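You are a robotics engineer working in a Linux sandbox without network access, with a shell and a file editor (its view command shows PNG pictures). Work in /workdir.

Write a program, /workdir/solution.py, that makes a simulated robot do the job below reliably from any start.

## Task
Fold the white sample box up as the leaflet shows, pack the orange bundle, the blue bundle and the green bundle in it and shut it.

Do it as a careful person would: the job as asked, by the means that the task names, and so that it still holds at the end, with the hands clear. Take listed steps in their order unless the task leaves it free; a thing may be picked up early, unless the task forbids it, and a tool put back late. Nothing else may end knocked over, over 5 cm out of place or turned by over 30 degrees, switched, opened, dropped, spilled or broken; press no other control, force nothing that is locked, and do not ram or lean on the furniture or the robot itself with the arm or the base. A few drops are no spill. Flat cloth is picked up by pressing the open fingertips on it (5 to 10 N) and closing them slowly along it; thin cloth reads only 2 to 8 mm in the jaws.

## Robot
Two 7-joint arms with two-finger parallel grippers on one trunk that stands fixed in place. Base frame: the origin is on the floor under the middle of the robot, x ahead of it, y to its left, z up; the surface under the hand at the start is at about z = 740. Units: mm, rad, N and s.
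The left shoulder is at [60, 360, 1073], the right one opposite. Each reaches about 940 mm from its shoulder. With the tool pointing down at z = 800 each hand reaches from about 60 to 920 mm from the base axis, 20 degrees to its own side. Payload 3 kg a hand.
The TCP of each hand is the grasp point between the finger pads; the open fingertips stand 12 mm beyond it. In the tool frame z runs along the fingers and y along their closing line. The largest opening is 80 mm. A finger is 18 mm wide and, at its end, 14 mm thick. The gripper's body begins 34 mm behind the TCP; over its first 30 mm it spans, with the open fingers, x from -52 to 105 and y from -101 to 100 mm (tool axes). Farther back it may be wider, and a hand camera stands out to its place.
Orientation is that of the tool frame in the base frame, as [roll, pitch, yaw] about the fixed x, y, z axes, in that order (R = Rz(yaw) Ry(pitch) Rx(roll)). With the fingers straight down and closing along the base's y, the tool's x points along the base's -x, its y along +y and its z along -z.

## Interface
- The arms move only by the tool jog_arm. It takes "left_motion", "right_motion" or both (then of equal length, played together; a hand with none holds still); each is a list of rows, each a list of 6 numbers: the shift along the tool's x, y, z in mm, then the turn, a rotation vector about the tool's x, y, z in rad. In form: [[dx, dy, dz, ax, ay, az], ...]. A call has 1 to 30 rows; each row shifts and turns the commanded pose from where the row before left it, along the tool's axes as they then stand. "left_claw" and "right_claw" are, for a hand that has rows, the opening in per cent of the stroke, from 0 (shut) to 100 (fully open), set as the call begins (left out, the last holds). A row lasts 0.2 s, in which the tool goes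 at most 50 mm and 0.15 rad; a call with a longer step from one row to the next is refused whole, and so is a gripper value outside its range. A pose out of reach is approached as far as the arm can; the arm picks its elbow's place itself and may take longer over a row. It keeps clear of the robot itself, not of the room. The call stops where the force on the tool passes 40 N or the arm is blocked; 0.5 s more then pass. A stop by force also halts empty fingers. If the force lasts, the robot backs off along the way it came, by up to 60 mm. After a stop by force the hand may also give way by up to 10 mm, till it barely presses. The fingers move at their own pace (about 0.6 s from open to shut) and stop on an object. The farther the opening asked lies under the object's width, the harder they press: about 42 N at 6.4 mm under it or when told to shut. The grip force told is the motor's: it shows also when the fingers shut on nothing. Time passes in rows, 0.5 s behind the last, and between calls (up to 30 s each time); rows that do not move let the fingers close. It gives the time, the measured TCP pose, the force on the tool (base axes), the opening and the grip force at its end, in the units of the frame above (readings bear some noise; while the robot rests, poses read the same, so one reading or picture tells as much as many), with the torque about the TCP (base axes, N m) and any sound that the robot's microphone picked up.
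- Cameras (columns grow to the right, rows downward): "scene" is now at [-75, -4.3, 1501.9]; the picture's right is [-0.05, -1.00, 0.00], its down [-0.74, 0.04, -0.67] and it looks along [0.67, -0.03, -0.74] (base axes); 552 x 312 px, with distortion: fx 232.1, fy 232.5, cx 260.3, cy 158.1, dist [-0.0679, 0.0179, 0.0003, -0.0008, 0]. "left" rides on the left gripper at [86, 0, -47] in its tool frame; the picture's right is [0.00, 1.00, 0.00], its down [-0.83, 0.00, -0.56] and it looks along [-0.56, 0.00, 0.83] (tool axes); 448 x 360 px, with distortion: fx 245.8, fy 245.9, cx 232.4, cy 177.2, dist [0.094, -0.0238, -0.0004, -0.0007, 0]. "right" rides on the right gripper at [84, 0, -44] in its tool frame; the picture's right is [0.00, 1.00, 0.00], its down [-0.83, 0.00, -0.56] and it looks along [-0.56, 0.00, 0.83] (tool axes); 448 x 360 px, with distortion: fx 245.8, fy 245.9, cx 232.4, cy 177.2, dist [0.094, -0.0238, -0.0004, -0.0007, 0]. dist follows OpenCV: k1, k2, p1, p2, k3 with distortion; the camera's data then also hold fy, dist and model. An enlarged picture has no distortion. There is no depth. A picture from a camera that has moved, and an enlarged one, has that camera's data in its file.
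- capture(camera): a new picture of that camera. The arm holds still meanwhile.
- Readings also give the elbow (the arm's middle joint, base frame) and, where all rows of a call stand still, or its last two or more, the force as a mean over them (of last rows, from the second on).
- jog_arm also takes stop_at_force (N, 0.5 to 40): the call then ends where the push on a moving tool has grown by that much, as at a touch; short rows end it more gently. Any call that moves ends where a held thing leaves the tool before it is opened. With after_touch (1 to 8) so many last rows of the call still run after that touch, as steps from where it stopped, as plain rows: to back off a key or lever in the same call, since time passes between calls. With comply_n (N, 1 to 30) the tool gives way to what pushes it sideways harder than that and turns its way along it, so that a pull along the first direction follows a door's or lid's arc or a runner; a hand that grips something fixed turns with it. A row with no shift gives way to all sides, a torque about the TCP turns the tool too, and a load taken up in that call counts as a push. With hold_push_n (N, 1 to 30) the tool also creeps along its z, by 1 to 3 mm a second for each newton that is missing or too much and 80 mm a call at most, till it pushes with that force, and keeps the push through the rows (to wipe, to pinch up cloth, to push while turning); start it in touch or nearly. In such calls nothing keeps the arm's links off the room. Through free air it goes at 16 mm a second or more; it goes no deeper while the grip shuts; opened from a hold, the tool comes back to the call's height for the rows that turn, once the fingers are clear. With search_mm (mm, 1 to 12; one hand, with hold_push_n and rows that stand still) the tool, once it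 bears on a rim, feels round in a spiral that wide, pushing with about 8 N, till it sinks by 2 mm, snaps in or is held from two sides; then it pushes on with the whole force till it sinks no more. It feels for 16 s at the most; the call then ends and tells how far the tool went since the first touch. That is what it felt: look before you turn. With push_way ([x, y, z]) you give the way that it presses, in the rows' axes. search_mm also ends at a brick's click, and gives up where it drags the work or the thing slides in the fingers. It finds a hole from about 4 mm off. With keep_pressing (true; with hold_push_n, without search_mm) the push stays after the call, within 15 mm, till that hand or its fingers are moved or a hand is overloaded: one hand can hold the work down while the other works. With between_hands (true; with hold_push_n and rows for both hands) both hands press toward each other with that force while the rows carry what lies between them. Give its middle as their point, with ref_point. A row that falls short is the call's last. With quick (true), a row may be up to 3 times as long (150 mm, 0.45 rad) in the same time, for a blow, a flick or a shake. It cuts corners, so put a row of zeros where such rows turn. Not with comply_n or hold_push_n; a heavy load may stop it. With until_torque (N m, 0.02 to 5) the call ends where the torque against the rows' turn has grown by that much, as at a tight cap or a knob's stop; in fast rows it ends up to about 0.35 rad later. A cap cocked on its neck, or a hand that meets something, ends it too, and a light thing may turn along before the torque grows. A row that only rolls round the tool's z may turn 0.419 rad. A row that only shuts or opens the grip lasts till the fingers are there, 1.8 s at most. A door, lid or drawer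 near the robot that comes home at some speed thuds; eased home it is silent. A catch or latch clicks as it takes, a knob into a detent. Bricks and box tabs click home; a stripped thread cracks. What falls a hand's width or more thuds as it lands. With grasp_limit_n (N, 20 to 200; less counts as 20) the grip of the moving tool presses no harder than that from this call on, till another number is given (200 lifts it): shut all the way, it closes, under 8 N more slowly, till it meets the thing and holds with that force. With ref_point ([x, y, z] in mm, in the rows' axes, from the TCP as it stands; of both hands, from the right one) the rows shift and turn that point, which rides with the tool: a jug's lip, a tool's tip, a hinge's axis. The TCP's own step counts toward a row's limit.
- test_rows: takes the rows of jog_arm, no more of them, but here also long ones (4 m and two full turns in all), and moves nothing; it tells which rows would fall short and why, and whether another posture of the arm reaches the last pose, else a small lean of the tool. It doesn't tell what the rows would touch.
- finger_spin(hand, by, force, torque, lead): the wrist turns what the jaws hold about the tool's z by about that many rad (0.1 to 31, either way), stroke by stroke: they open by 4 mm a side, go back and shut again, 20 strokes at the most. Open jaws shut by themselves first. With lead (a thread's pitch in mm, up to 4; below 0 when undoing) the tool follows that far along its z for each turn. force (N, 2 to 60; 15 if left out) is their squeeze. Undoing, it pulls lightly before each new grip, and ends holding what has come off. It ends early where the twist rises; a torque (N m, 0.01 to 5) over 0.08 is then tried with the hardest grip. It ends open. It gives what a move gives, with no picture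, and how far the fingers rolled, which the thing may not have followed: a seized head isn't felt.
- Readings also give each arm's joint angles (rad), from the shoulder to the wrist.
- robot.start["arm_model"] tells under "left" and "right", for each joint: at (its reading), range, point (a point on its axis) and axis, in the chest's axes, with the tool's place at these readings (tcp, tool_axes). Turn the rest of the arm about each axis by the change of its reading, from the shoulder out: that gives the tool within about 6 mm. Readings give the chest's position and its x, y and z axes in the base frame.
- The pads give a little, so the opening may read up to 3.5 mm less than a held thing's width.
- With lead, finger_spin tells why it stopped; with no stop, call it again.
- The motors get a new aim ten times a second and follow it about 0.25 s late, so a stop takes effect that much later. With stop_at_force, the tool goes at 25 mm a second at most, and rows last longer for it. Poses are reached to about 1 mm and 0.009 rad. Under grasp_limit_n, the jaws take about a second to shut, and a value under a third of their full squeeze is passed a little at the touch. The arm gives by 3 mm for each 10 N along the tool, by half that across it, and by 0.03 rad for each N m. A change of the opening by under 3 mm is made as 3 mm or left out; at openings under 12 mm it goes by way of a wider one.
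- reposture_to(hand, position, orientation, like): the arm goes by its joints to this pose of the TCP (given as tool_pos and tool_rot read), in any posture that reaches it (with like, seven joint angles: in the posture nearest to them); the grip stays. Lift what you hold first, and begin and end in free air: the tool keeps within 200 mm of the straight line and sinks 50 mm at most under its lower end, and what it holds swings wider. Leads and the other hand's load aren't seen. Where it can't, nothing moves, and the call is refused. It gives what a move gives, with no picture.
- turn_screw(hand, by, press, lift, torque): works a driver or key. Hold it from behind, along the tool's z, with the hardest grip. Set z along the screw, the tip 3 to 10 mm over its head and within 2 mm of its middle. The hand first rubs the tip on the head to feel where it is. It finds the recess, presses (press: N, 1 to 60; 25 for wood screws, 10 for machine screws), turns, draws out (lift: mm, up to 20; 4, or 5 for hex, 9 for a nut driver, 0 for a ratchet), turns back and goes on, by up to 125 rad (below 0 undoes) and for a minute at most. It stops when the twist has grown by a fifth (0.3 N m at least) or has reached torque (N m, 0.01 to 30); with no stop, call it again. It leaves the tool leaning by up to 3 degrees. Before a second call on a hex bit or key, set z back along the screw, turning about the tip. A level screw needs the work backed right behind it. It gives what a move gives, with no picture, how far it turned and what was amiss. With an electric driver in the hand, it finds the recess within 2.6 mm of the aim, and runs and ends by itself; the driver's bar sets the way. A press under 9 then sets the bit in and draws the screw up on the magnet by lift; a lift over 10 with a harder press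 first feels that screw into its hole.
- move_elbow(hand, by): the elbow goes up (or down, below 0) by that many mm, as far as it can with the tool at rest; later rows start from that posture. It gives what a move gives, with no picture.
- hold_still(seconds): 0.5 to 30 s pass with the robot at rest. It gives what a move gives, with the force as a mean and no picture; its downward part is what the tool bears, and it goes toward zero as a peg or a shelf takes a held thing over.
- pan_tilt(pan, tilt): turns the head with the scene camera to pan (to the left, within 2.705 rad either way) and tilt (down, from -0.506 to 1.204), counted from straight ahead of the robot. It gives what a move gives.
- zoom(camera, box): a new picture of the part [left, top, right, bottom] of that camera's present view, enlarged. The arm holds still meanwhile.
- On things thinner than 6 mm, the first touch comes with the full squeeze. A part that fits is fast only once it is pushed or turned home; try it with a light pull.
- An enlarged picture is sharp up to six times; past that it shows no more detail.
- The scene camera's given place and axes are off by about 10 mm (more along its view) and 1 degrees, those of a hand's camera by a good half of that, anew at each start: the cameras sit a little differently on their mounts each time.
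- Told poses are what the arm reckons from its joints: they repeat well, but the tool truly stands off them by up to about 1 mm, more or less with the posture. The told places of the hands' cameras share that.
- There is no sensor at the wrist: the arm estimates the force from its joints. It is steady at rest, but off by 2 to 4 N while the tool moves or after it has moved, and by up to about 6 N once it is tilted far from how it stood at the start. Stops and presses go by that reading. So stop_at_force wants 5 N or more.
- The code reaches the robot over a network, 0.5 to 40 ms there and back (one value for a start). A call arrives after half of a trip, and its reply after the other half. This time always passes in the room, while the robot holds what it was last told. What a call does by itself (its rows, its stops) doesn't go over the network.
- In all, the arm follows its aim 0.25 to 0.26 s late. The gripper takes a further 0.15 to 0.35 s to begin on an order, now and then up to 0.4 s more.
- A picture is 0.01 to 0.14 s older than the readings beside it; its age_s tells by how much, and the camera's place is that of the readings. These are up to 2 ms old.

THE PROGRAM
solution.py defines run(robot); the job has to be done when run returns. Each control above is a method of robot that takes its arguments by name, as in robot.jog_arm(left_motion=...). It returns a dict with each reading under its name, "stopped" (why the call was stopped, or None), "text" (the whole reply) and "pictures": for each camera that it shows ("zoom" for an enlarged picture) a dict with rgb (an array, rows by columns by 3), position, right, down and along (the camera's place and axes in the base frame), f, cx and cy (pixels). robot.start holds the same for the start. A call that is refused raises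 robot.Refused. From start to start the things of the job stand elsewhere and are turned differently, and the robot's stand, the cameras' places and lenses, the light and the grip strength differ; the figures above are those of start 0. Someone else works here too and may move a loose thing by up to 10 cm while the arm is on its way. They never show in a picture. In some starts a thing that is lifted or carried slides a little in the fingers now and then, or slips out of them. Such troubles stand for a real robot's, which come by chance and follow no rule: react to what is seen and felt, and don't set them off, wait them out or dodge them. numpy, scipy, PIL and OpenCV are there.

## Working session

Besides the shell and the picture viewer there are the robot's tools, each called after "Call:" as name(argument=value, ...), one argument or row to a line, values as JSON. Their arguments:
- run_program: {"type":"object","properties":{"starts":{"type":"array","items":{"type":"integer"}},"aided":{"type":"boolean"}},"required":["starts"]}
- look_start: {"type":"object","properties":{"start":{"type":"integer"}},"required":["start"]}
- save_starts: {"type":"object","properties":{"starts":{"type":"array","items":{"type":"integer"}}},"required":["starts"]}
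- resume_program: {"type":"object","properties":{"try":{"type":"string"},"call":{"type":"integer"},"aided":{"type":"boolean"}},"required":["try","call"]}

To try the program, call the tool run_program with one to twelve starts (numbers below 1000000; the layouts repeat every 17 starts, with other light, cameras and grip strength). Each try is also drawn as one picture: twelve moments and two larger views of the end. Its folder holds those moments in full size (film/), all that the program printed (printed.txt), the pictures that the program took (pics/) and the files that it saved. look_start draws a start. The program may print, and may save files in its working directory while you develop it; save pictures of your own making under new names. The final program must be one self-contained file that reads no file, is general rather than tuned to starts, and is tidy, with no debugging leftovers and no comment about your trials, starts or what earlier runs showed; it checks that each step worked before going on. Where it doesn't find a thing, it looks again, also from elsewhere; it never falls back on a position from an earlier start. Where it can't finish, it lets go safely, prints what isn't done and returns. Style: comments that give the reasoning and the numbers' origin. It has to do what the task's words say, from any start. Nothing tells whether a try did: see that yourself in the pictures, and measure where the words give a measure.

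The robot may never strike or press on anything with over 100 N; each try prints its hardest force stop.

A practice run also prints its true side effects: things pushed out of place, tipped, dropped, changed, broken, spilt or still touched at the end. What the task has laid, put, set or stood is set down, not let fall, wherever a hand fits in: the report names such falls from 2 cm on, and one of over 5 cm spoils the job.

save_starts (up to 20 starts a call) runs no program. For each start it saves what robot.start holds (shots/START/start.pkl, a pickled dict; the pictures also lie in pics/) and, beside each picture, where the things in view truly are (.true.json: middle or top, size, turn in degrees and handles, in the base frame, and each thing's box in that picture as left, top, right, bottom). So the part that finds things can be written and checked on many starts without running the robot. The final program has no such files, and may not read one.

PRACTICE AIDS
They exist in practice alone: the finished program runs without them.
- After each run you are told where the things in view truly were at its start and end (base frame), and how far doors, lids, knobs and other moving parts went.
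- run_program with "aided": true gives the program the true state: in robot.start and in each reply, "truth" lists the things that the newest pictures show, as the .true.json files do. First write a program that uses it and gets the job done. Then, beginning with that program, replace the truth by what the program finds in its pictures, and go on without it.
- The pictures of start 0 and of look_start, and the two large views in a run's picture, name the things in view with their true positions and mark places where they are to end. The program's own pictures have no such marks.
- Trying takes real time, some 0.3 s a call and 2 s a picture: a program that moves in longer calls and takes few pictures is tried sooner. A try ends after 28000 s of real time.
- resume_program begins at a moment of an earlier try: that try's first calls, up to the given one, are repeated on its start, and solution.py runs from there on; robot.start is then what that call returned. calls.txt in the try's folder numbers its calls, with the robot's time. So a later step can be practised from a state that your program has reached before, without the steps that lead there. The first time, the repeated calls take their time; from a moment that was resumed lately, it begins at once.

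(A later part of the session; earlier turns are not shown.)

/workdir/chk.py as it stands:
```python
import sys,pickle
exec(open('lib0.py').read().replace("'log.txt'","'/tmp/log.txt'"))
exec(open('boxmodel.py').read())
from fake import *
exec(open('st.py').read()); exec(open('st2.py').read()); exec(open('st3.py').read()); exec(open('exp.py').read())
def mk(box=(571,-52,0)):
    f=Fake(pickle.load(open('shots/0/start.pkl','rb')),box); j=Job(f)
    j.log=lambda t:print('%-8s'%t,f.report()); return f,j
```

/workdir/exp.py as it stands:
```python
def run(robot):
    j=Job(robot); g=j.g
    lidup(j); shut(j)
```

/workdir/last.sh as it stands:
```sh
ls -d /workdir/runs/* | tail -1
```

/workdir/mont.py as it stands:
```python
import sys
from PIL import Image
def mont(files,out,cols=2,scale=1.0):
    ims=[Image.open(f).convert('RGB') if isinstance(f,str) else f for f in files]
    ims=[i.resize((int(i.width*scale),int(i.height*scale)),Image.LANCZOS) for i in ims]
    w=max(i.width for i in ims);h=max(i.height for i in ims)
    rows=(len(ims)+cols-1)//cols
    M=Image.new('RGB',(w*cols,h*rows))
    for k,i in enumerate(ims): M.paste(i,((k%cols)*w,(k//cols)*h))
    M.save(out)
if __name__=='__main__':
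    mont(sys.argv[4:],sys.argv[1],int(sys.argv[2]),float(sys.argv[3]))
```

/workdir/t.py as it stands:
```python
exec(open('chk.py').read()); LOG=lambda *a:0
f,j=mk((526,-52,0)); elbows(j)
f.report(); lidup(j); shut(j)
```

```bash
cd /workdir && D=$(./last.sh) && cat $D/log.txt | sed 's/FW=[^ ]* //; s/IW=[^ ]* //; s/WT=[^ ]* //; s/[LR][SB]=[^ ]* //g'; tail -1 $D/calls.txt; python3 mont.py v/a.png 3 0.8 $(ls $D/pics/*zoom.png | tail -7)
```

```text
press #4 t377 [-1.4  4.9 20.1] [-1.   0.8  0.4] [-1.2 -1.7  0.6] LW=96.3 RW=95.3 TK=47.1 box=([526,-52,741.0],-91,0)
pinch #5 t379 [-1.7  4.9 20.1] [1.7 0.3 2.8] [-0.1 -2.2  1.6] LW=96.3 RW=95.3 TK=90.0 box=([526,-53,741.0],-91,0)
b18 #6 t380 [-2.1  5.9 20.3] [ 4.1 -1.1 -0.2] [-0.9 -2.8  0.8] BW=16.3 LID=14.1 LW=96.3 RW=95.3 TK=65.9 box=([525,-53,742.0],-91,0)
b42 #7 t382 [-1.8  5.6 19.4] [ 2.4 -1.3  1.8] [-1.  -2.4  1.1] BW=40.7 LID=13.8 LW=96.3 RW=95.3 TK=50.2 box=([525,-53,741.0],-91,0)
b66 #8 t383 [-4.1  5.2 20.3] [ 4.2 -3.2  5. ] [-1.2 -2.4  1.3] BW=66.2 LID=11.8 LW=96.3 RW=95.3 TK=45.5 box=([525,-53,741.0],-91,0)
b87 #9 t385 [-3.7  5.  19.8] [ 2.3 -2.2  9.2] [-1.7 -2.8  1.3] BW=90.5 LID=16.9 LW=96.3 RW=95.3 TK=42.8 box=([525,-53,741.0],-91,0)
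L30 #13 t390 [-0.7  0.5  1.4] [2.8 0.7 8.8] [-2.  -2.3  1.6] BW=90.5 LID=24.8 LW=96.3 RW=95.3 TK=37.9 box=([525,-52,741.0],-91,0)
L38 #14 t391 [-0.5  0.5  2.1] [ 0.9  0.9 10.1] [-2.6 -2.   0.9] BW=89.1 LID=34.9 LW=96.3 RW=95.2 TK=37.2 box=([525,-52,741.0],-91,0)
L46 #15 t392 [-0.6  0.3  2.3] [2.  3.  8.4] [-2.7 -2.2  0.4] BW=88.3 LID=44.3 LW=96.3 RW=95.2 TK=36.3 box=([525,-52,741.0],-91,0)
L55 #16 t393 [-0.3  0.2  2.2] [1.  3.2 7.4] [-2.2 -2.4  0.8] BW=88.1 LID=53.4 LW=96.3 RW=95.2 TK=36.2 box=([525,-52,741.0],-91,0)
straddle #19 t397 [ 0.4  0.  12.5] [-0.7  4.2  3.2] [-2.1 -2.  -0.3] BW=87.0 LID=55.2 LW=96.3 RW=95.2 TK=34.8 box=([526,-52,741.0],-91,0)
released #20 t399 [-2.2 -0.6  5.1] [1.5 4.  3.3] [-1.2 -2.2 -0.3] BW=90.4 LID=55.3 LW=96.3 RW=95.2 TK=39.2 box=([526,-52,741.0],-91,0)
out #21 t400 [-1.7 -1.   5.5] [2.2 3.3 3.8] [-0.6 -2.2  0.5] BW=90.5 LID=55.0 LW=96.3 RW=95.2 TK=39.3 box=([526,-52,741.0],-91,0)
above #23 t404 [-1.6 -1.3  4. ] [1.8 3.4 1.2] [-0.8 -1.5  0. ] BW=90.5 LID=53.6 LW=96.3 RW=95.2 TK=39.3 box=([523,-51,741.0],-91,0)
T45 #24 t405 [-2.  -1.1  2.6] [0.1 3.1 2.3] [-0.5 -1.6  0.1] BW=90.4 LID=54.6 LW=96.3 RW=95.2 TK=52.9 box=([523,-51,741.0],-91,0)
T60 #25 t406 [-2.2 -0.6  1.3] [-0.7  2.2  3.6] [-1.1 -1.6  0.3] BW=89.1 LID=57.3 LW=96.3 RW=95.2 TK=62.2 box=([523,-51,741.0],-91,0)
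T75 #26 t407 [-1.1 -0.6  1.2] [-2.2  2.7  3.4] [-1.2 -1.4  1.1] BW=85.9 LID=61.8 LW=96.3 RW=95.2 TK=69.3 box=([523,-51,741.0],-91,0)
T90 #27 t408 [ 0.7 -0.7  0.5] [-3.5  3.3  3.5] [-2.2 -1.7 -0.1] BW=84.5 LID=64.2 LW=96.3 RW=95.2 TK=81.2 box=([523,-51,741.0],-90,0)
T103 #28 t409 [ 0.9 -0.4  0.8] [-5.4  3.3  4.2] [-2.3 -1.9  0.3] BW=83.7 LID=64.8 LW=96.3 RW=95.2 TK=92.2 box=([524,-51,741.0],-90,0)
L60 #30 t410 [0.1 0.1 0.4] [-3.1  1.1  3.3] [-1.5 -2.2  0.2] BW=84.6 LID=68.6 LW=95.9 RW=94.8 TK=94.5 box=([524,-51,742.0],-90,0)
L64 #31 t411 [-0.2  1.3  1.9] [-3.2 -0.8  4.1] [-1.2 -1.9  0.4] BW=85.2 LID=71.8 LW=95.7 RW=94.5 TK=94.6 box=([525,-51,741.0],-90,0)
L67 #32 t412 [0.7 0.5 0.1] [-1.1  2.7  4.3] [-1.2 -2.   0.3] BW=85.6 LID=74.2 LW=95.5 RW=94.4 TK=94.9 box=([525,-51,741.0],-89,0)
L70 #33 t413 [-1.5  0.3  3.4] [1.6 2.3 2.5] [-0.8 -1.9  0.3] BW=85.9 LID=75.5 LW=95.5 RW=94.4 TK=95.0 box=([524,-51,741.0],-89,0)
L76 #35 t414 [-0.3 -1.   5. ] [1.5 2.4 2.5] [-0.6 -1.9  0.6] BW=86.4 LID=78.4 LW=95.5 RW=94.3 TK=95.0 box=([524,-51,741.0],-89,0)
off #36 t416 [-0.2 -0.8  5. ] [-0.2  2.2 -0.9] [-0.2 -1.5  0.4] BW=86.4 LID=78.9 LW=95.5 RW=94.3 TK=94.9 box=([524,-51,741.0],-89,0)
L84 #37 t417 [-0.1 -2.4  5.1] [-0.6  2.1 -0.7] [-0.1 -1.6  0.1] BW=87.2 LID=86.9 LW=95.4 RW=94.3 TK=91.6 box=([524,-51,741.0],-89,0)
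away #39 t422 [-2.3 -1.2  1.4] [-0.5  2.3 -0.9] [ 0.1 -1.7 -0. ] BW=87.2 LID=87.1 LW=95.4 RW=94.3 TK=91.5 box=([524,-51,741.0],-89,0)
on #40 t424 [-2.4 -0.7  1.6] [ 0.7  1.4 -0.1] [-1.  -1.4 -0. ] BW=87.2 LID=87.1 LW=95.4 RW=94.3 TK=91.5 box=([524,-51,741.0],-89,0)
72 #41 t425 [-2.3 -0.8  1.5] [0.5 0.8 0.2] [-0.4 -1.8  0.1] BW=87.2 LID=87.1 LW=95.4 RW=94.3 TK=91.5 box=([524,-51,741.0],-89,0)
z64 #42 t426 [-2.2 -0.6  1.4] [-0.7  1.3  2.6] [-0.4 -1.8  0.4] BW=87.5 LID=90.7 LW=95.1 RW=94.0 TK=88.8 box=([524,-51,741.0],-89,0)
z60 #43 t427 [-2.3 -0.7  1.5] [0.3 0.3 2.5] [-0.6 -1.9  0.2] BW=87.6 LID=92.6 LW=95.0 RW=94.0 TK=87.1 box=([524,-51,741.0],-89,0)
z58 #44 t428 [-2.3 -0.6  1.5] [-0.1  0.4  2.5] [-0.7 -2.1  0.4] BW=87.7 LID=93.5 LW=95.0 RW=94.0 TK=86.3 box=([524,-51,741.0],-89,0)
z56 #45 t429 [-2.3 -0.6  1.5] [-0.2  0.4  4.6] [-0.6 -2.   1.6] BW=87.7 LID=93.7 LW=95.0 RW=94.0 TK=86.0 box=([524,-51,741.0],-89,0)
held #46 t437 [-2.3 -0.5  1.5] [-0.1  0.6  4.7] [-0.6 -2.   1.6] BW=87.7 LID=93.8 LW=95.0 RW=94.0 TK=86.0 box=([524,-51,741.0],-89,0)
lift #48 t438 [-2.3 -0.6  1.4] [-1.2  1.4  0.1] [-0.6 -2.5 -0. ] BW=87.7 LID=93.8 LW=95.0 RW=94.0 TK=86.0 box=([524,-51,741.0],-89,0)
end #51 t451 [-2.2 -0.4  1.4] [-0.7  1.4  0.4] [-1.1 -1.9 -0.3] LID=93.8 LW=95.0 RW=94.0 TK=86.0 box=([524,-51,741.0],-89,0)
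238 450.8 s zoom
```

View /workdir/v/a.png

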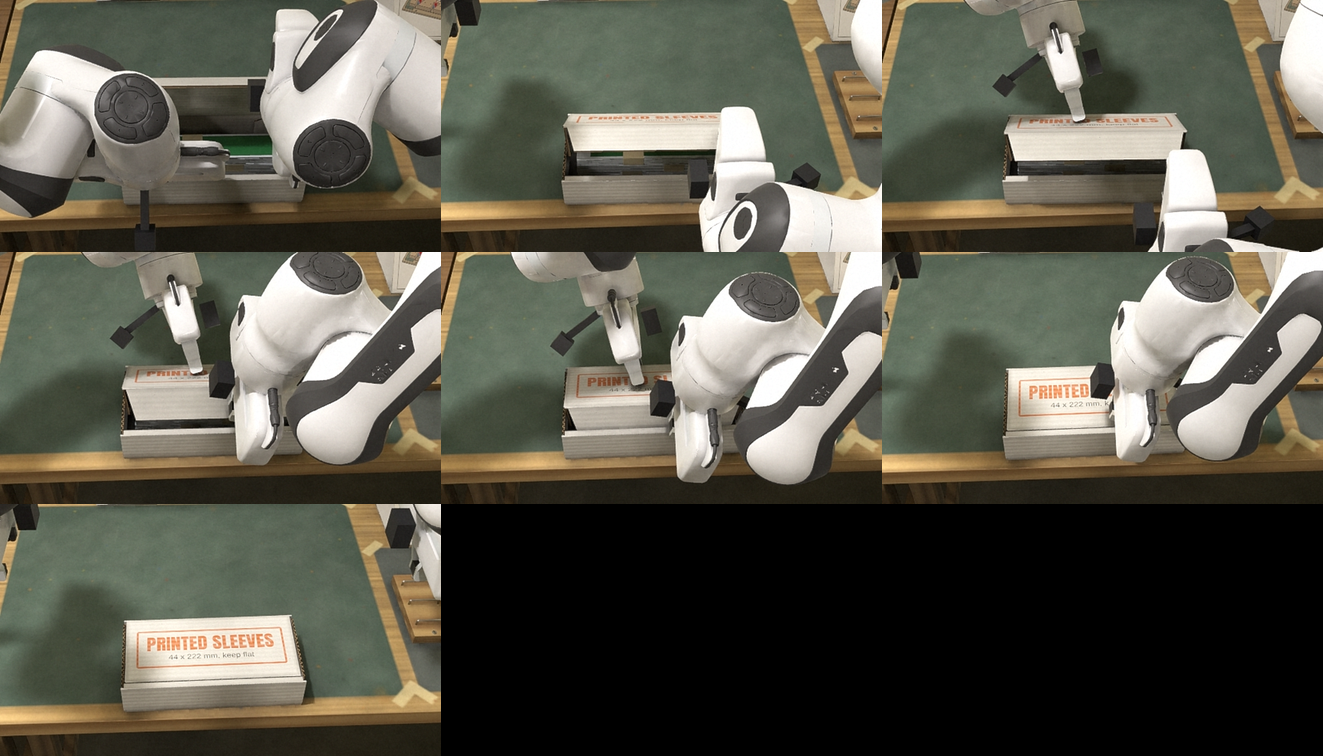

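```bash
cd /workdir; ls; wc -l lib0.py st.py st2.py st3.py exp.py chk.py t.py fake.py boxmodel.py
```

```text
boxmodel.py
chk.py
exp.py
exp_scoop.py
fake.py
last.sh
lib0.py
mont.py
ortho.py
pics
runs
shots
solution.py
st.py
st2.py
st3.py
st_old.py
start0
t.py
v
   95 lib0.py
   77 st.py
   57 st2.py
   51 st3.py
    3 exp.py
    8 chk.py
    3 t.py
   86 fake.py
   29 boxmodel.py
  409 total
```

```bash
cd /workdir; cat lib0.py st.py
```

```text
import time, json
import numpy as np
from scipy.spatial.transform import Rotation as Rot
np.set_printoptions(precision=1,suppress=True,linewidth=200)
_lf=open('log.txt','w')
def LOG(*a): print(*a,file=_lf,flush=True)
def V(*a): return np.array(a,float)
def unit(v): v=np.asarray(v,float); return v/np.linalg.norm(v)
def rot(axis,deg): return Rot.from_rotvec(unit(axis)*np.radians(deg)).as_matrix()
X,Y,Z=np.eye(3)
DOWN=np.diag([-1.,1,-1])
class Rig:
    def __init__(s,robot):
        s.r=robot; s.last=robot.start; s.cmd={}; s.n=0
        for h in('left','right'): s.cmd[h]=s.meas(h)
    def meas(s,h): return np.array(s.last[h+'_tool_pos'],float),Rot.from_euler('xyz',s.last[h+'_tool_rot']).as_matrix()
    def force(s,h): return np.array(s.last[h+'_wrist_force'],float)
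    def call(s,name,**kw):
        r=getattr(s.r,name)(**kw); s.n+=1
        if 'left_tool_pos' in r: s.last=r
        for k in r:
            if 'sound' in k or 'hear' in k or 'micro' in k: LOG('SOUND',k,r[k])
        return r
    def move(s,left=None,right=None,step=30,turn=0.12,claw={},hold=0,**kw):
        paths={h:(p if isinstance(p,list) else [p]) for h,p in(('left',left),('right',right)) if p is not None}
        rows={h:[] for h in paths}; poses={h:[] for h in paths}
        cur={h:s.cmd[h] for h in paths}
        for k in range(max(map(len,paths.values()))):
            tg={h:paths[h][min(k,len(paths[h])-1)] for h in paths}
            tg={h:(np.array(t[0],float),cur[h][1] if t[1] is None else t[1]) for h,t in tg.items()}
            n=1
            for h in paths:
                n=max(n,int(np.ceil(np.linalg.norm(tg[h][0]-cur[h][0])/step)),int(np.ceil(Rot.from_matrix(cur[h][1].T@tg[h][1]).magnitude()/turn)))
            for h in paths:
                p0,R0=cur[h]; w=Rot.from_matrix(R0.T@tg[h][1]).as_rotvec(); p,R=p0,R0
                for i in range(1,n+1):
                    p1=p0+(tg[h][0]-p0)*i/n; R1=R0@Rot.from_rotvec(w*i/n).as_matrix()
                    rows[h].append([*map(float,R.T@(p1-p)),*map(float,w/n)]); poses[h].append((p1,R1)); p,R=p1,R1
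                cur[h]=tg[h]
        for h in paths:
            rows[h]+=[[0.]*6]*hold; poses[h]+=[cur[h]]*hold
        N=len(next(iter(rows.values())))
        a=0
        while a<N:
            args={h+'_motion':rows[h][a:a+30] for h in paths}
            if a==0: args.update({h+'_claw':v for h,v in claw.items()})
            r=s.call('jog_arm',**args,**kw)
            if r['stopped']:
                LOG('STOP',r['stopped'][:110])
                for h in paths: s.cmd[h]=s.meas(h)
                if 'held thing' in r['stopped']:
                    k=min(a+int(r['stopped'].split('row ')[1].split()[0]),N-1)
                    return s.move(**{h:poses[h][k:] for h in paths},step=step,turn=turn,**kw)
                return r
            for h in paths: s.cmd[h]=poses[h][min(a+29,N-1)]
            a+=30
        return r
    def go(s,left=None,right=None,claw={},step=50,turn=.15):
        for k in range(2):
            r=s.move(left,right,step=step,turn=turn,claw=claw)
            bad=[h for h,p in(('left',left),('right',right)) if p is not None and np.linalg.norm(s.meas(h)[0]-s.cmd[h][0])>3.5]
            if not bad: break
            for h in bad:
                LOG('RESYNC',h,s.meas(h)[0]-s.cmd[h][0],[l for l in r['text'].split('\n') if 'reach' in l or 'short' in l]); s.cmd[h]=s.meas(h)
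            left,right=[(p[-1] if isinstance(p,list) else p) for p in(left,right)]
        return r
    def show(s,tag=''):
        LOG(tag,'#%d t=%.1f'%(s.n,s.last['time_s']),*['| %s %s err %s F %s o %.1f'%(h[0],s.meas(h)[0],s.meas(h)[0]-s.cmd[h][0],s.force(h),s.last[h+'_opening']) for h in('left','right')])
SH={'right front ear':'RF','right back ear':'RB','left front ear':'LF','left back ear':'LB','right side':'RS','left side':'LS','front wall':'FW','wall top':'WT','inner wall':'IW','back wall':'BW','lid':'LID','lid flap':'TK','right lid wing':'RW','left lid wing':'LW'}
def angles(r):
    out={}
    for t in r.get('truth') or []:
        n=t['name']
        if n=='white sample box': out['box']=(t['centre'],t['yaw'],t['tilt'])
        elif n[17:] in SH: out[SH[n[17:]]]=t['now']
    return ' '.join('%s=%s'%kv for kv in sorted(out.items()))
def boxframe(r):
    t=[t for t in r['truth'] if t['name']=='white sample box'][0]
    return V(t['centre'][0],t['centre'][1],740),rot(Z,t['yaw']+90)
def mklog(g):
    def log(tag): LOG(tag,'#%d'%g.n,'t%.0f'%g.last['time_s'],g.force('left'),g.force('right'),g.meas('right')[0]-g.cmd['right'][0],' '.join(a for a in angles(g.last).replace(', ',',').replace('.0,',',').split() if not a.endswith(('=0.0','=-0.0'))))
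    return log
H={1:'left',-1:'right'}; RU={1:rot(Z,-90)@DOWN,-1:rot(Z,90)@DOWN}
sind=lambda a:np.sin(np.radians(a)); cosd=lambda a:np.cos(np.radians(a))
class Job:
    def __init__(s,robot):
        s.g=Rig(robot); s.log=mklog(s.g); s.frame()
    def frame(s,du=0,dv=0): s.c,s.B=boxframe(s.g.last)
    def P(s,u,v,z,R,pt=(0,0,12)): return (s.c+s.B@V(u,v,z)-(s.B@R)@V(*pt),s.B@R)
    def mv(s,k,path,claw=None,**kw): return s.g.move(**{H[k]:path},claw={} if claw is None else {H[k]:claw},**kw)
    def press(s,k,n=25): s.mv(k,s.g.cmd[H[k]],hold=3,hold_push_n=n,keep_pressing=True)
    def up(s,k,d=40):
        h=H[k]; s.g.cmd[h]=s.g.meas(h); s.mv(k,(s.g.cmd[h][0]+V(0,0,d),None),hold=1); s.g.cmd[h]=s.g.meas(h)
    def wait(s,t): s.g.call('hold_still',seconds=t)
    def snap(s): s.g.call('zoom',camera='scene',box=[205,115,325,205])
def elbows(j):
    g=j.g
    g.move(left=(V(570,170,900),RU[1]),right=(V(570,-220,900),RU[-1]),step=50,turn=.15)
    for h in('left','right'): g.call('move_elbow',hand=h,by=-80)
def hold(j,s,u,v,n=25,z=3):
    j.mv(s,[j.P(u,v,z+d,RU[s]) for d in(5,1,-3)]); j.press(s,n); j.log('press')
def side(j,s,top=158,hold_s=8):
    g=j.g; P=j.P
    R,pt,push=DOWN,(0,-s*13.5,12),4
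    g.move(**{H[-s]:P(0,-s*80,90,RU[-s]),H[s]:P(0,s*186,90,R,pt)},claw={H[-s]:100,H[s]:0},step=50,turn=0.15)
    g.move(**{H[-s]:P(0,-s*80,20,RU[-s]),H[s]:P(0,s*186,8,R,pt)})
    hold(j,-s,0,-s*80)
    j.mv(s,[P(0,s*186,0,R,pt),P(0,s*(180-push),0,R,pt)],step=4)
    j.mv(s,[P(0,s*(126.3+(53.7-push)*cosd(a)),51*sind(a),R,pt) for a in (2,5,9,14,20,27,34,41,48,56)]); j.log('56')
    def at(b,r=42): return P(0,s*(126.3+r*cosd(b)+1.5*sind(b)),1.5+r*sind(b)-1.5*cosd(b),R,pt)
    arc=[at(b) for b in (90,105,120,131,141,150,top)]
    j.mv(s,arc,step=10); j.log('over')
    j.wait(hold_s); j.log('held')
    j.mv(s,arc[::-1]+[P(0,s*150,45,R,pt),P(0,s*150,90,R,pt)],step=12); j.log('off')
    j.up(-s,85)
def ears(j,s,top=152,hold_s=5,gap=6,E0=-28,S=89):
    g=j.g; P=j.P
    w=V(0,s*cosd(S),sind(S)); n=V(0,-s*sind(S),cosd(S))
    def fork(e,E,r=44,h=28,dz=0):
        d=e*cosd(E)*X+sind(E)*n
        R=np.column_stack([-d,np.cross(w,d),-w])
        return P(*(V(e*58.5,s*126.3,1.5)+(h+dz)*w+r*d),R)
    g.move(**{H[-s]:P(178,-s*60,90,RU[-s]),H[s]:P(0,s*150,110,RU[s])},claw={H[-s]:70,H[s]:45},step=50,turn=0.15)
    hold(j,-s,178,-s*60,20)
    for e in (-1,1):
        j.mv(s,[fork(e,E0,dz=55),fork(e,E0)],claw=45,turn=.15); 
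        j.mv(s,fork(e,E0),claw=gap/.8,hold=3); j.log('in')
        j.mv(s,[fork(e,E) for E in np.arange(E0+7.5,top,7.5)]+[fork(e,top)],turn=.15); j.log('top')
        j.wait(hold_s)
        j.mv(s,[fork(e,E) for E in np.linspace(top,85,10)[1:]],turn=.15); j.log('back')
        j.mv(s,[fork(e,85)]*3+[fork(e,85,dz=55)],claw=30); j.log('off')
    j.up(-s,90)
def dirv(a): return V(-cosd(a),sind(a))
def st(j,t):
    g=j.g; j.log(t); p,Rr=g.meas('right'); LOG('        o',g.last['right_opening'],g.last['right_finger_force'],'tip',j.B.T@(p+Rr[:,2]*12-j.c))
def front(j,v=-70,o=40):
    g=j.g; P=j.P
    R=lambda l:rot(Y,-l)@RU[-1]
    C=lambda u,z,d=0:P(u,v,z,R(45),(0,-o/2-13.5,12-d))
    A=lambda z,l,o=o,u=-63.4:P(u,v,z,R(l),(0,o/2,12))
    root=lambda F,W:V(-61.4,1.5)+52.9*dirv(F)+7*dirv(F+W)
    def edge(F,b):
        return root(F,b/2)+53.4*dirv(F+b)+1.5*dirv(F+b-90)
    def under(F,b,d=12):
        D=F+b
        return C(*edge(F,b),d) if D<45 else C(*(edge(F,b)-d*dirv(D)))
    first=under(-4,0)
    off=lambda p,u,z:(p[0]+j.B@V(u,0,z),p[1])
    g.move(left=P(66,25,90,RU[1]),right=off(first,-45,110),claw={'left':100,'right':o/.8},step=50,turn=.15)
    g.move(left=P(66,25,20,RU[1]),right=off(first,-45,0)); hold(j,1,66,25)
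    j.mv(-1,first,step=15); j.log('under')
    for F,b in((3,3),(10,7),(20,9),(32,9),(45,9),(60,9),(75,9)):
        j.mv(-1,under(F,b),step=12); j.log('F%d'%F)
    j.mv(-1,[under(60,6),under(45,3),under(28,0)],step=12); j.log('F28')
    j.up(1,25); j.mv(1,P(115,25,20,RU[1])); hold(j,1,115,25)
    for u,z in((-138,64),(-108,89),(-70,97),(-52,96),(-39,91),(-25,78)):
        j.mv(-1,C(u,z),step=12); j.log('C%d'%u)
    for z,l in((38,35),(32,30),(26,30),(20,30)):
        j.mv(-1,A(z,l,u=-65),step=8); j.log('z%d l%d'%(z,l))
    j.snap()
    def K(z,l,o):
        return P(-63.2,v,z+15.5,R(l),(0,o/2,12-15.5))
    j.mv(-1,A(18,15,34),claw=34/.8,step=3,turn=.06); st(j,'o34')
    j.mv(-1,A(17,0,30),claw=30/.8,step=3,turn=.06); st(j,'o30')
    j.mv(-1,K(18,-12,30),step=3,turn=.06); st(j,'l-12')
    j.mv(-1,K(17,-12,24),claw=0,step=3,hold=3); st(j,'shut')
    for l in(-8,-4,0):
        j.mv(-1,K(16,l,g.last['right_opening']),step=1,turn=.03,hold=1); st(j,'l%d'%l)
    for l in (-8,-16,-24):
        j.mv(-1,K(16,l,g.last['right_opening']),step=1,turn=.04,hold=1); st(j,'l%d'%l)
    j.mv(-1,g.cmd['right'],claw=45,hold=4); g.cmd['right']=g.meas('right'); st(j,'open')
    j.mv(-1,[K(20,0,30),K(100,0,30)]); j.up(1,90); st(j,'off'); j.snap()
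```

```bash
cd /workdir; cat st2.py st3.py exp.py
```

```text
def drag(j,du,dv=0):
    g=j.g; P=j.P
    g.go(left=P(-58,0,110,RU[1]),right=P(0,-260,130,RU[-1]),claw={'left':35})
    j.mv(1,P(-58,0,25,RU[1])); j.mv(1,P(-58,0,25,RU[1]),claw=0,hold=4); j.log('pinch')
    j.mv(1,P(-58+du,dv,25,RU[1]),step=15); j.log('dragged')
    j.mv(1,P(-58+du,dv,25,RU[1]),claw=35,hold=3); g.go(left=P(-58+du,dv,110,RU[1]))
def wing(j,s,top=165,hold_s=8,u=178):
    g=j.g; P=j.P
    R,pt,push=DOWN,(0,-s*13.5,12),4
    L=40.0; h=122.3
    g.move(**{H[-s]:P(170,-s*70,90,RU[-s]),H[s]:P(u,s*(h+L+6),90,R,pt)},claw={H[-s]:70,H[s]:0},step=50,turn=0.15)
    g.move(**{H[-s]:P(170,-s*70,20,RU[-s]),H[s]:P(u,s*(h+L+6),8,R,pt)})
    hold(j,-s,170,-s*70)
    j.mv(s,[P(u,s*(h+L+6),0,R,pt),P(u,s*(h+L-push),0,R,pt)],step=4); j.log('edge')
    j.mv(s,[P(u,s*(h+(L-push)*cosd(a)),(L-3)*sind(a),R,pt) for a in (2,5,9,14,20,27,34,41,48,56)]); j.log('56')
    def at(b,r=30): return P(u,s*(h+r*cosd(b)+1.5*sind(b)),1.5+r*sind(b)-1.5*cosd(b),R,pt)
    arc=[at(b) for b in (90,105,120,135,150,top)]
    j.mv(s,arc,step=10); j.log('over')
    j.wait(hold_s); j.log('held')
    j.mv(s,arc[::-1]+[P(u,s*140,35,R,pt),P(u,s*140,90,R,pt)],step=12); j.log('off')
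    j.up(-s,85)
def tuck(j,top=96,hold_s=1,v=-60):
    g=j.g; P=j.P
    R,pt=rot(X,15)@RU[-1],(6,13.5,12)
    L=45.5; h=227.5
    g.go(left=P(157,35,90,RU[1]),right=P(h+L+6,v,60,R,pt),claw={'left':100,'right':0})
    g.go(left=P(157,35,20,RU[1]),right=P(h+L+6,v,8,R,pt))
    hold(j,1,157,35,30)
    j.mv(-1,[P(h+L+6,v,0,R,pt),P(h+L-2,v,0,R,pt)],step=4); j.log('edge')
    j.mv(-1,P(h+L-5,v,0,R,pt),step=4); j.log('edge')
    push=8
    j.mv(-1,P(h+L-push,v,0,R,pt),step=4); j.log('edge')
    for aa in((2,5),(9,14),(20,27),(34,41),(48,56)):
        j.mv(-1,[P(h+L*cosd(a)-push*max(0,1-a/80),v,(L-3)*sind(a),R,pt) for a in aa]); j.log('a%d'%aa[1])
    def at(b,r=35): return P(h+r*cosd(b)+1.5*sind(b),v,1.5+r*sind(b)-1.5*cosd(b),R,pt)
    j.mv(-1,[P(h+14,v,35,R,pt),at(85),at(top)],step=10); j.log('top'); j.wait(hold_s)
    j.mv(-1,[at(80),P(h+45,v,25,R,pt),P(h+45,v,70,R,pt)],step=10); j.log('back')
    j.up(1,85)
def bl(g):
    return {t['name']:t for t in g.call('capture',camera='scene')['truth']}
def pack(j):
    g=j.g; P=j.P
    g.go(left=P(0,230,200,RU[1]),right=P(0,-230,200,RU[-1]),claw={'left':100,'right':100})
    for i,name in enumerate(('orange','blue','green')):
        n=name+' bundle'
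        for k in range(3):
            t=bl(g).get(n) or j.T0[n]; s=1 if t['centre'][1]>j.c[1] else -1
            R=rot(Z,(t['yaw']+90)%180-90)@DOWN; p=V(*t['centre'][:2],740+6+12)
            j.mv(s,(p+V(0,0,90),R),claw=80,step=50,turn=.15); j.mv(s,(p,R))
            r=j.mv(s,(p,R),claw=0,hold=5,grasp_limit_n=25); t2=bl(g).get(n,t)
            if np.linalg.norm(V(*t2['centre'])-V(*t['centre']))<3: break
            j.mv(s,(p,R),claw=80,hold=3); g.go(**{H[s]:(p+V(0,0,80),R)})
        j.mv(s,(p+V(0,0,110),R)); z=max(3+16*i+6,12)
        j.mv(s,P(4,0,120,RU[s]),step=40); j.mv(s,[P(4,0,z+10,RU[s]),P(4,0,z,RU[s])],step=15); j.log('set')
        j.mv(s,P(4,0,z,RU[s]),claw=56/.8,hold=3,grasp_limit_n=200)
        r=j.mv(s,[P(4,0,120,RU[s]),P(0,s*230,200,RU[s])],step=50)
        LOG([(t['name'],t['centre'],t['yaw']) for t in r['truth'] if 'bundle' in t['name']])
d2=lambda a:V(cosd(a),sind(a))
def corner(b,L): return V(61.4,1.5)+53.1*d2(b)+113*d2(b+L)
def lidup(j,s=-1,Lend=55):
    g=j.g; P=j.P; h,o=H[s],H[-s]
    Rh=rot(Y,-25)@DOWN
    def grip(b,L,T,r=17,v=s*88):
        p=corner(b,L)+r*d2(b+L+T)
        return P(p[0],v,p[1],rot(Y,-(b+L+T-90))@RU[s])
    g.go(**{o:P(-59,-s*88,120,Rh),h:grip(0,0,90,90)},claw={o:40,h:100})
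    g.go(**{o:P(-59,-s*88,72,Rh),h:grip(0,0,90)})
    j.mv(-s,[P(-59,-s*88,58.5+e,Rh) for e in(5,1,-3)])
    j.mv(-s,g.cmd[o],hold=3,hold_push_n=20,keep_pressing=True,push_way=list(Rh.T@V(0,0,-1))); j.log('press')
    j.mv(s,grip(0,0,90),claw=0,hold=5); j.log('pinch')
    for seg in([(3,3,85),(7,7,78),(12,10,72),(18,12,66)],[(26,12,60),(34,12,55),(42,12,50)],[(50,12,48),(58,12,46),(66,12,45)],[(74,12,44),(81,13,43),(87,15,42),(87,22,40)]):
        j.mv(s,[grip(*q) for q in seg]); j.log('b%d'%seg[-1][0])
    j.snap()
    j.up(-s,30); g.go(**{o:[P(-80,-s*200,130,Rh),P(40,-s*270,200,RU[-s])]},claw={o:62/.8})
    for L in (30,38,46,Lend): j.mv(s,grip(87,L,35),step=10); j.log('L%d'%L)
    j.snap()
def straddle(j,L,v,back=0,o=62):
    # pad tip A at the back wall, pad tip B on the lid
    A=V(64,41); n=d2(L); t=d2(L+90); q=V(61.4,54.6)+1.5*n-A
    r=-q@t+np.sqrt((q@t)**2-q@q+o*o); Bp=A+q+r*t
    lean=np.degrees(np.arctan2(Bp[1]-A[1],A[0]-Bp[0])); m=(A+Bp)/2+back*d2(78)
    k=1 if v>0 else -1
    return j.P(m[0],v,m[1],rot(Y,lean)@rot(X,-k*15)@RU[k])
def shut(j,s=-1,L=55,vs=20,vp=25):
    g=j.g; P=j.P; h,o=H[s],H[-s]
    g.go(**{o:[straddle(j,L,-s*200,60),straddle(j,L,-s*vs,50),straddle(j,L,-s*vs,15)]})
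    j.mv(-s,straddle(j,L,-s*vs),step=5); j.log('straddle')
    p,R=g.cmd[h]; j.mv(s,(p,R),claw=45,hold=4); j.log('released'); g.go(**{h:(p-R[:,2]*70,R)}); j.log('out'); j.snap()
    Rp=rot(Y,-10)@rot(X,-s*15)@RU[s]
    def push(L,T,r=29,out=0):
        a=90+L+T; p=corner(90,L)+r*d2(a)+(1.5+out)*d2(a-90)
        return P(p[0],s*vp,p[1],Rp,(0,s*12.5,11))
    g.go(**{h:[P(-130,s*60,160,rot(Y,-40)@RU[s]),push(L,30,29,25),push(L,30,29,8)]},claw={h:0}); j.log('above')
    for T in(45,60,75,90,103): j.mv(s,[push(L,T-7),push(L,T)],step=5); j.log('T%d'%T)
    j.snap()
    for L2,T in((60,104),(64,104),(67,103),(70,100)):
        g.move(**{h:push(L2,T),o:straddle(j,L2,-s*vs)},step=5); j.log('L%d'%L2)
    j.snap()
    j.mv(-s,straddle(j,76,-s*vs),step=3,turn=.05); j.log('L76')
    j.mv(s,[P(-85,s*vp,80,Rp),P(-85,s*vp,115,Rp)],step=10); j.log('off')
    j.mv(-s,straddle(j,84,-s*vs),step=3,turn=.05); j.log('L84'); j.wait(3)
    g.go(**{o:[straddle(j,84,-s*vs,60),P(40,-s*270,200,RU[-s])]}); j.log('away')
    j.mv(s,[P(-30,s*vp,105,Rp),P(-30,s*vp,85,Rp)],step=15); j.log('on')
    j.mv(s,P(-30,s*vp,72,Rp),step=5); j.log('72')
    for z in(64,60,58,56): j.mv(s,P(-30,s*vp,z,Rp),step=3); j.log('z%d'%z)
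    j.wait(8); j.log('held'); j.snap()
    j.mv(s,P(-30,s*vp,70,Rp),step=5); j.log('lift')
    g.go(**{h:P(0,s*260,200,RU[s])}); j.wait(10); g.call('capture',camera='scene'); j.log('end'); j.snap()
def run(robot):
    j=Job(robot); g=j.g
    lidup(j); shut(j)
```

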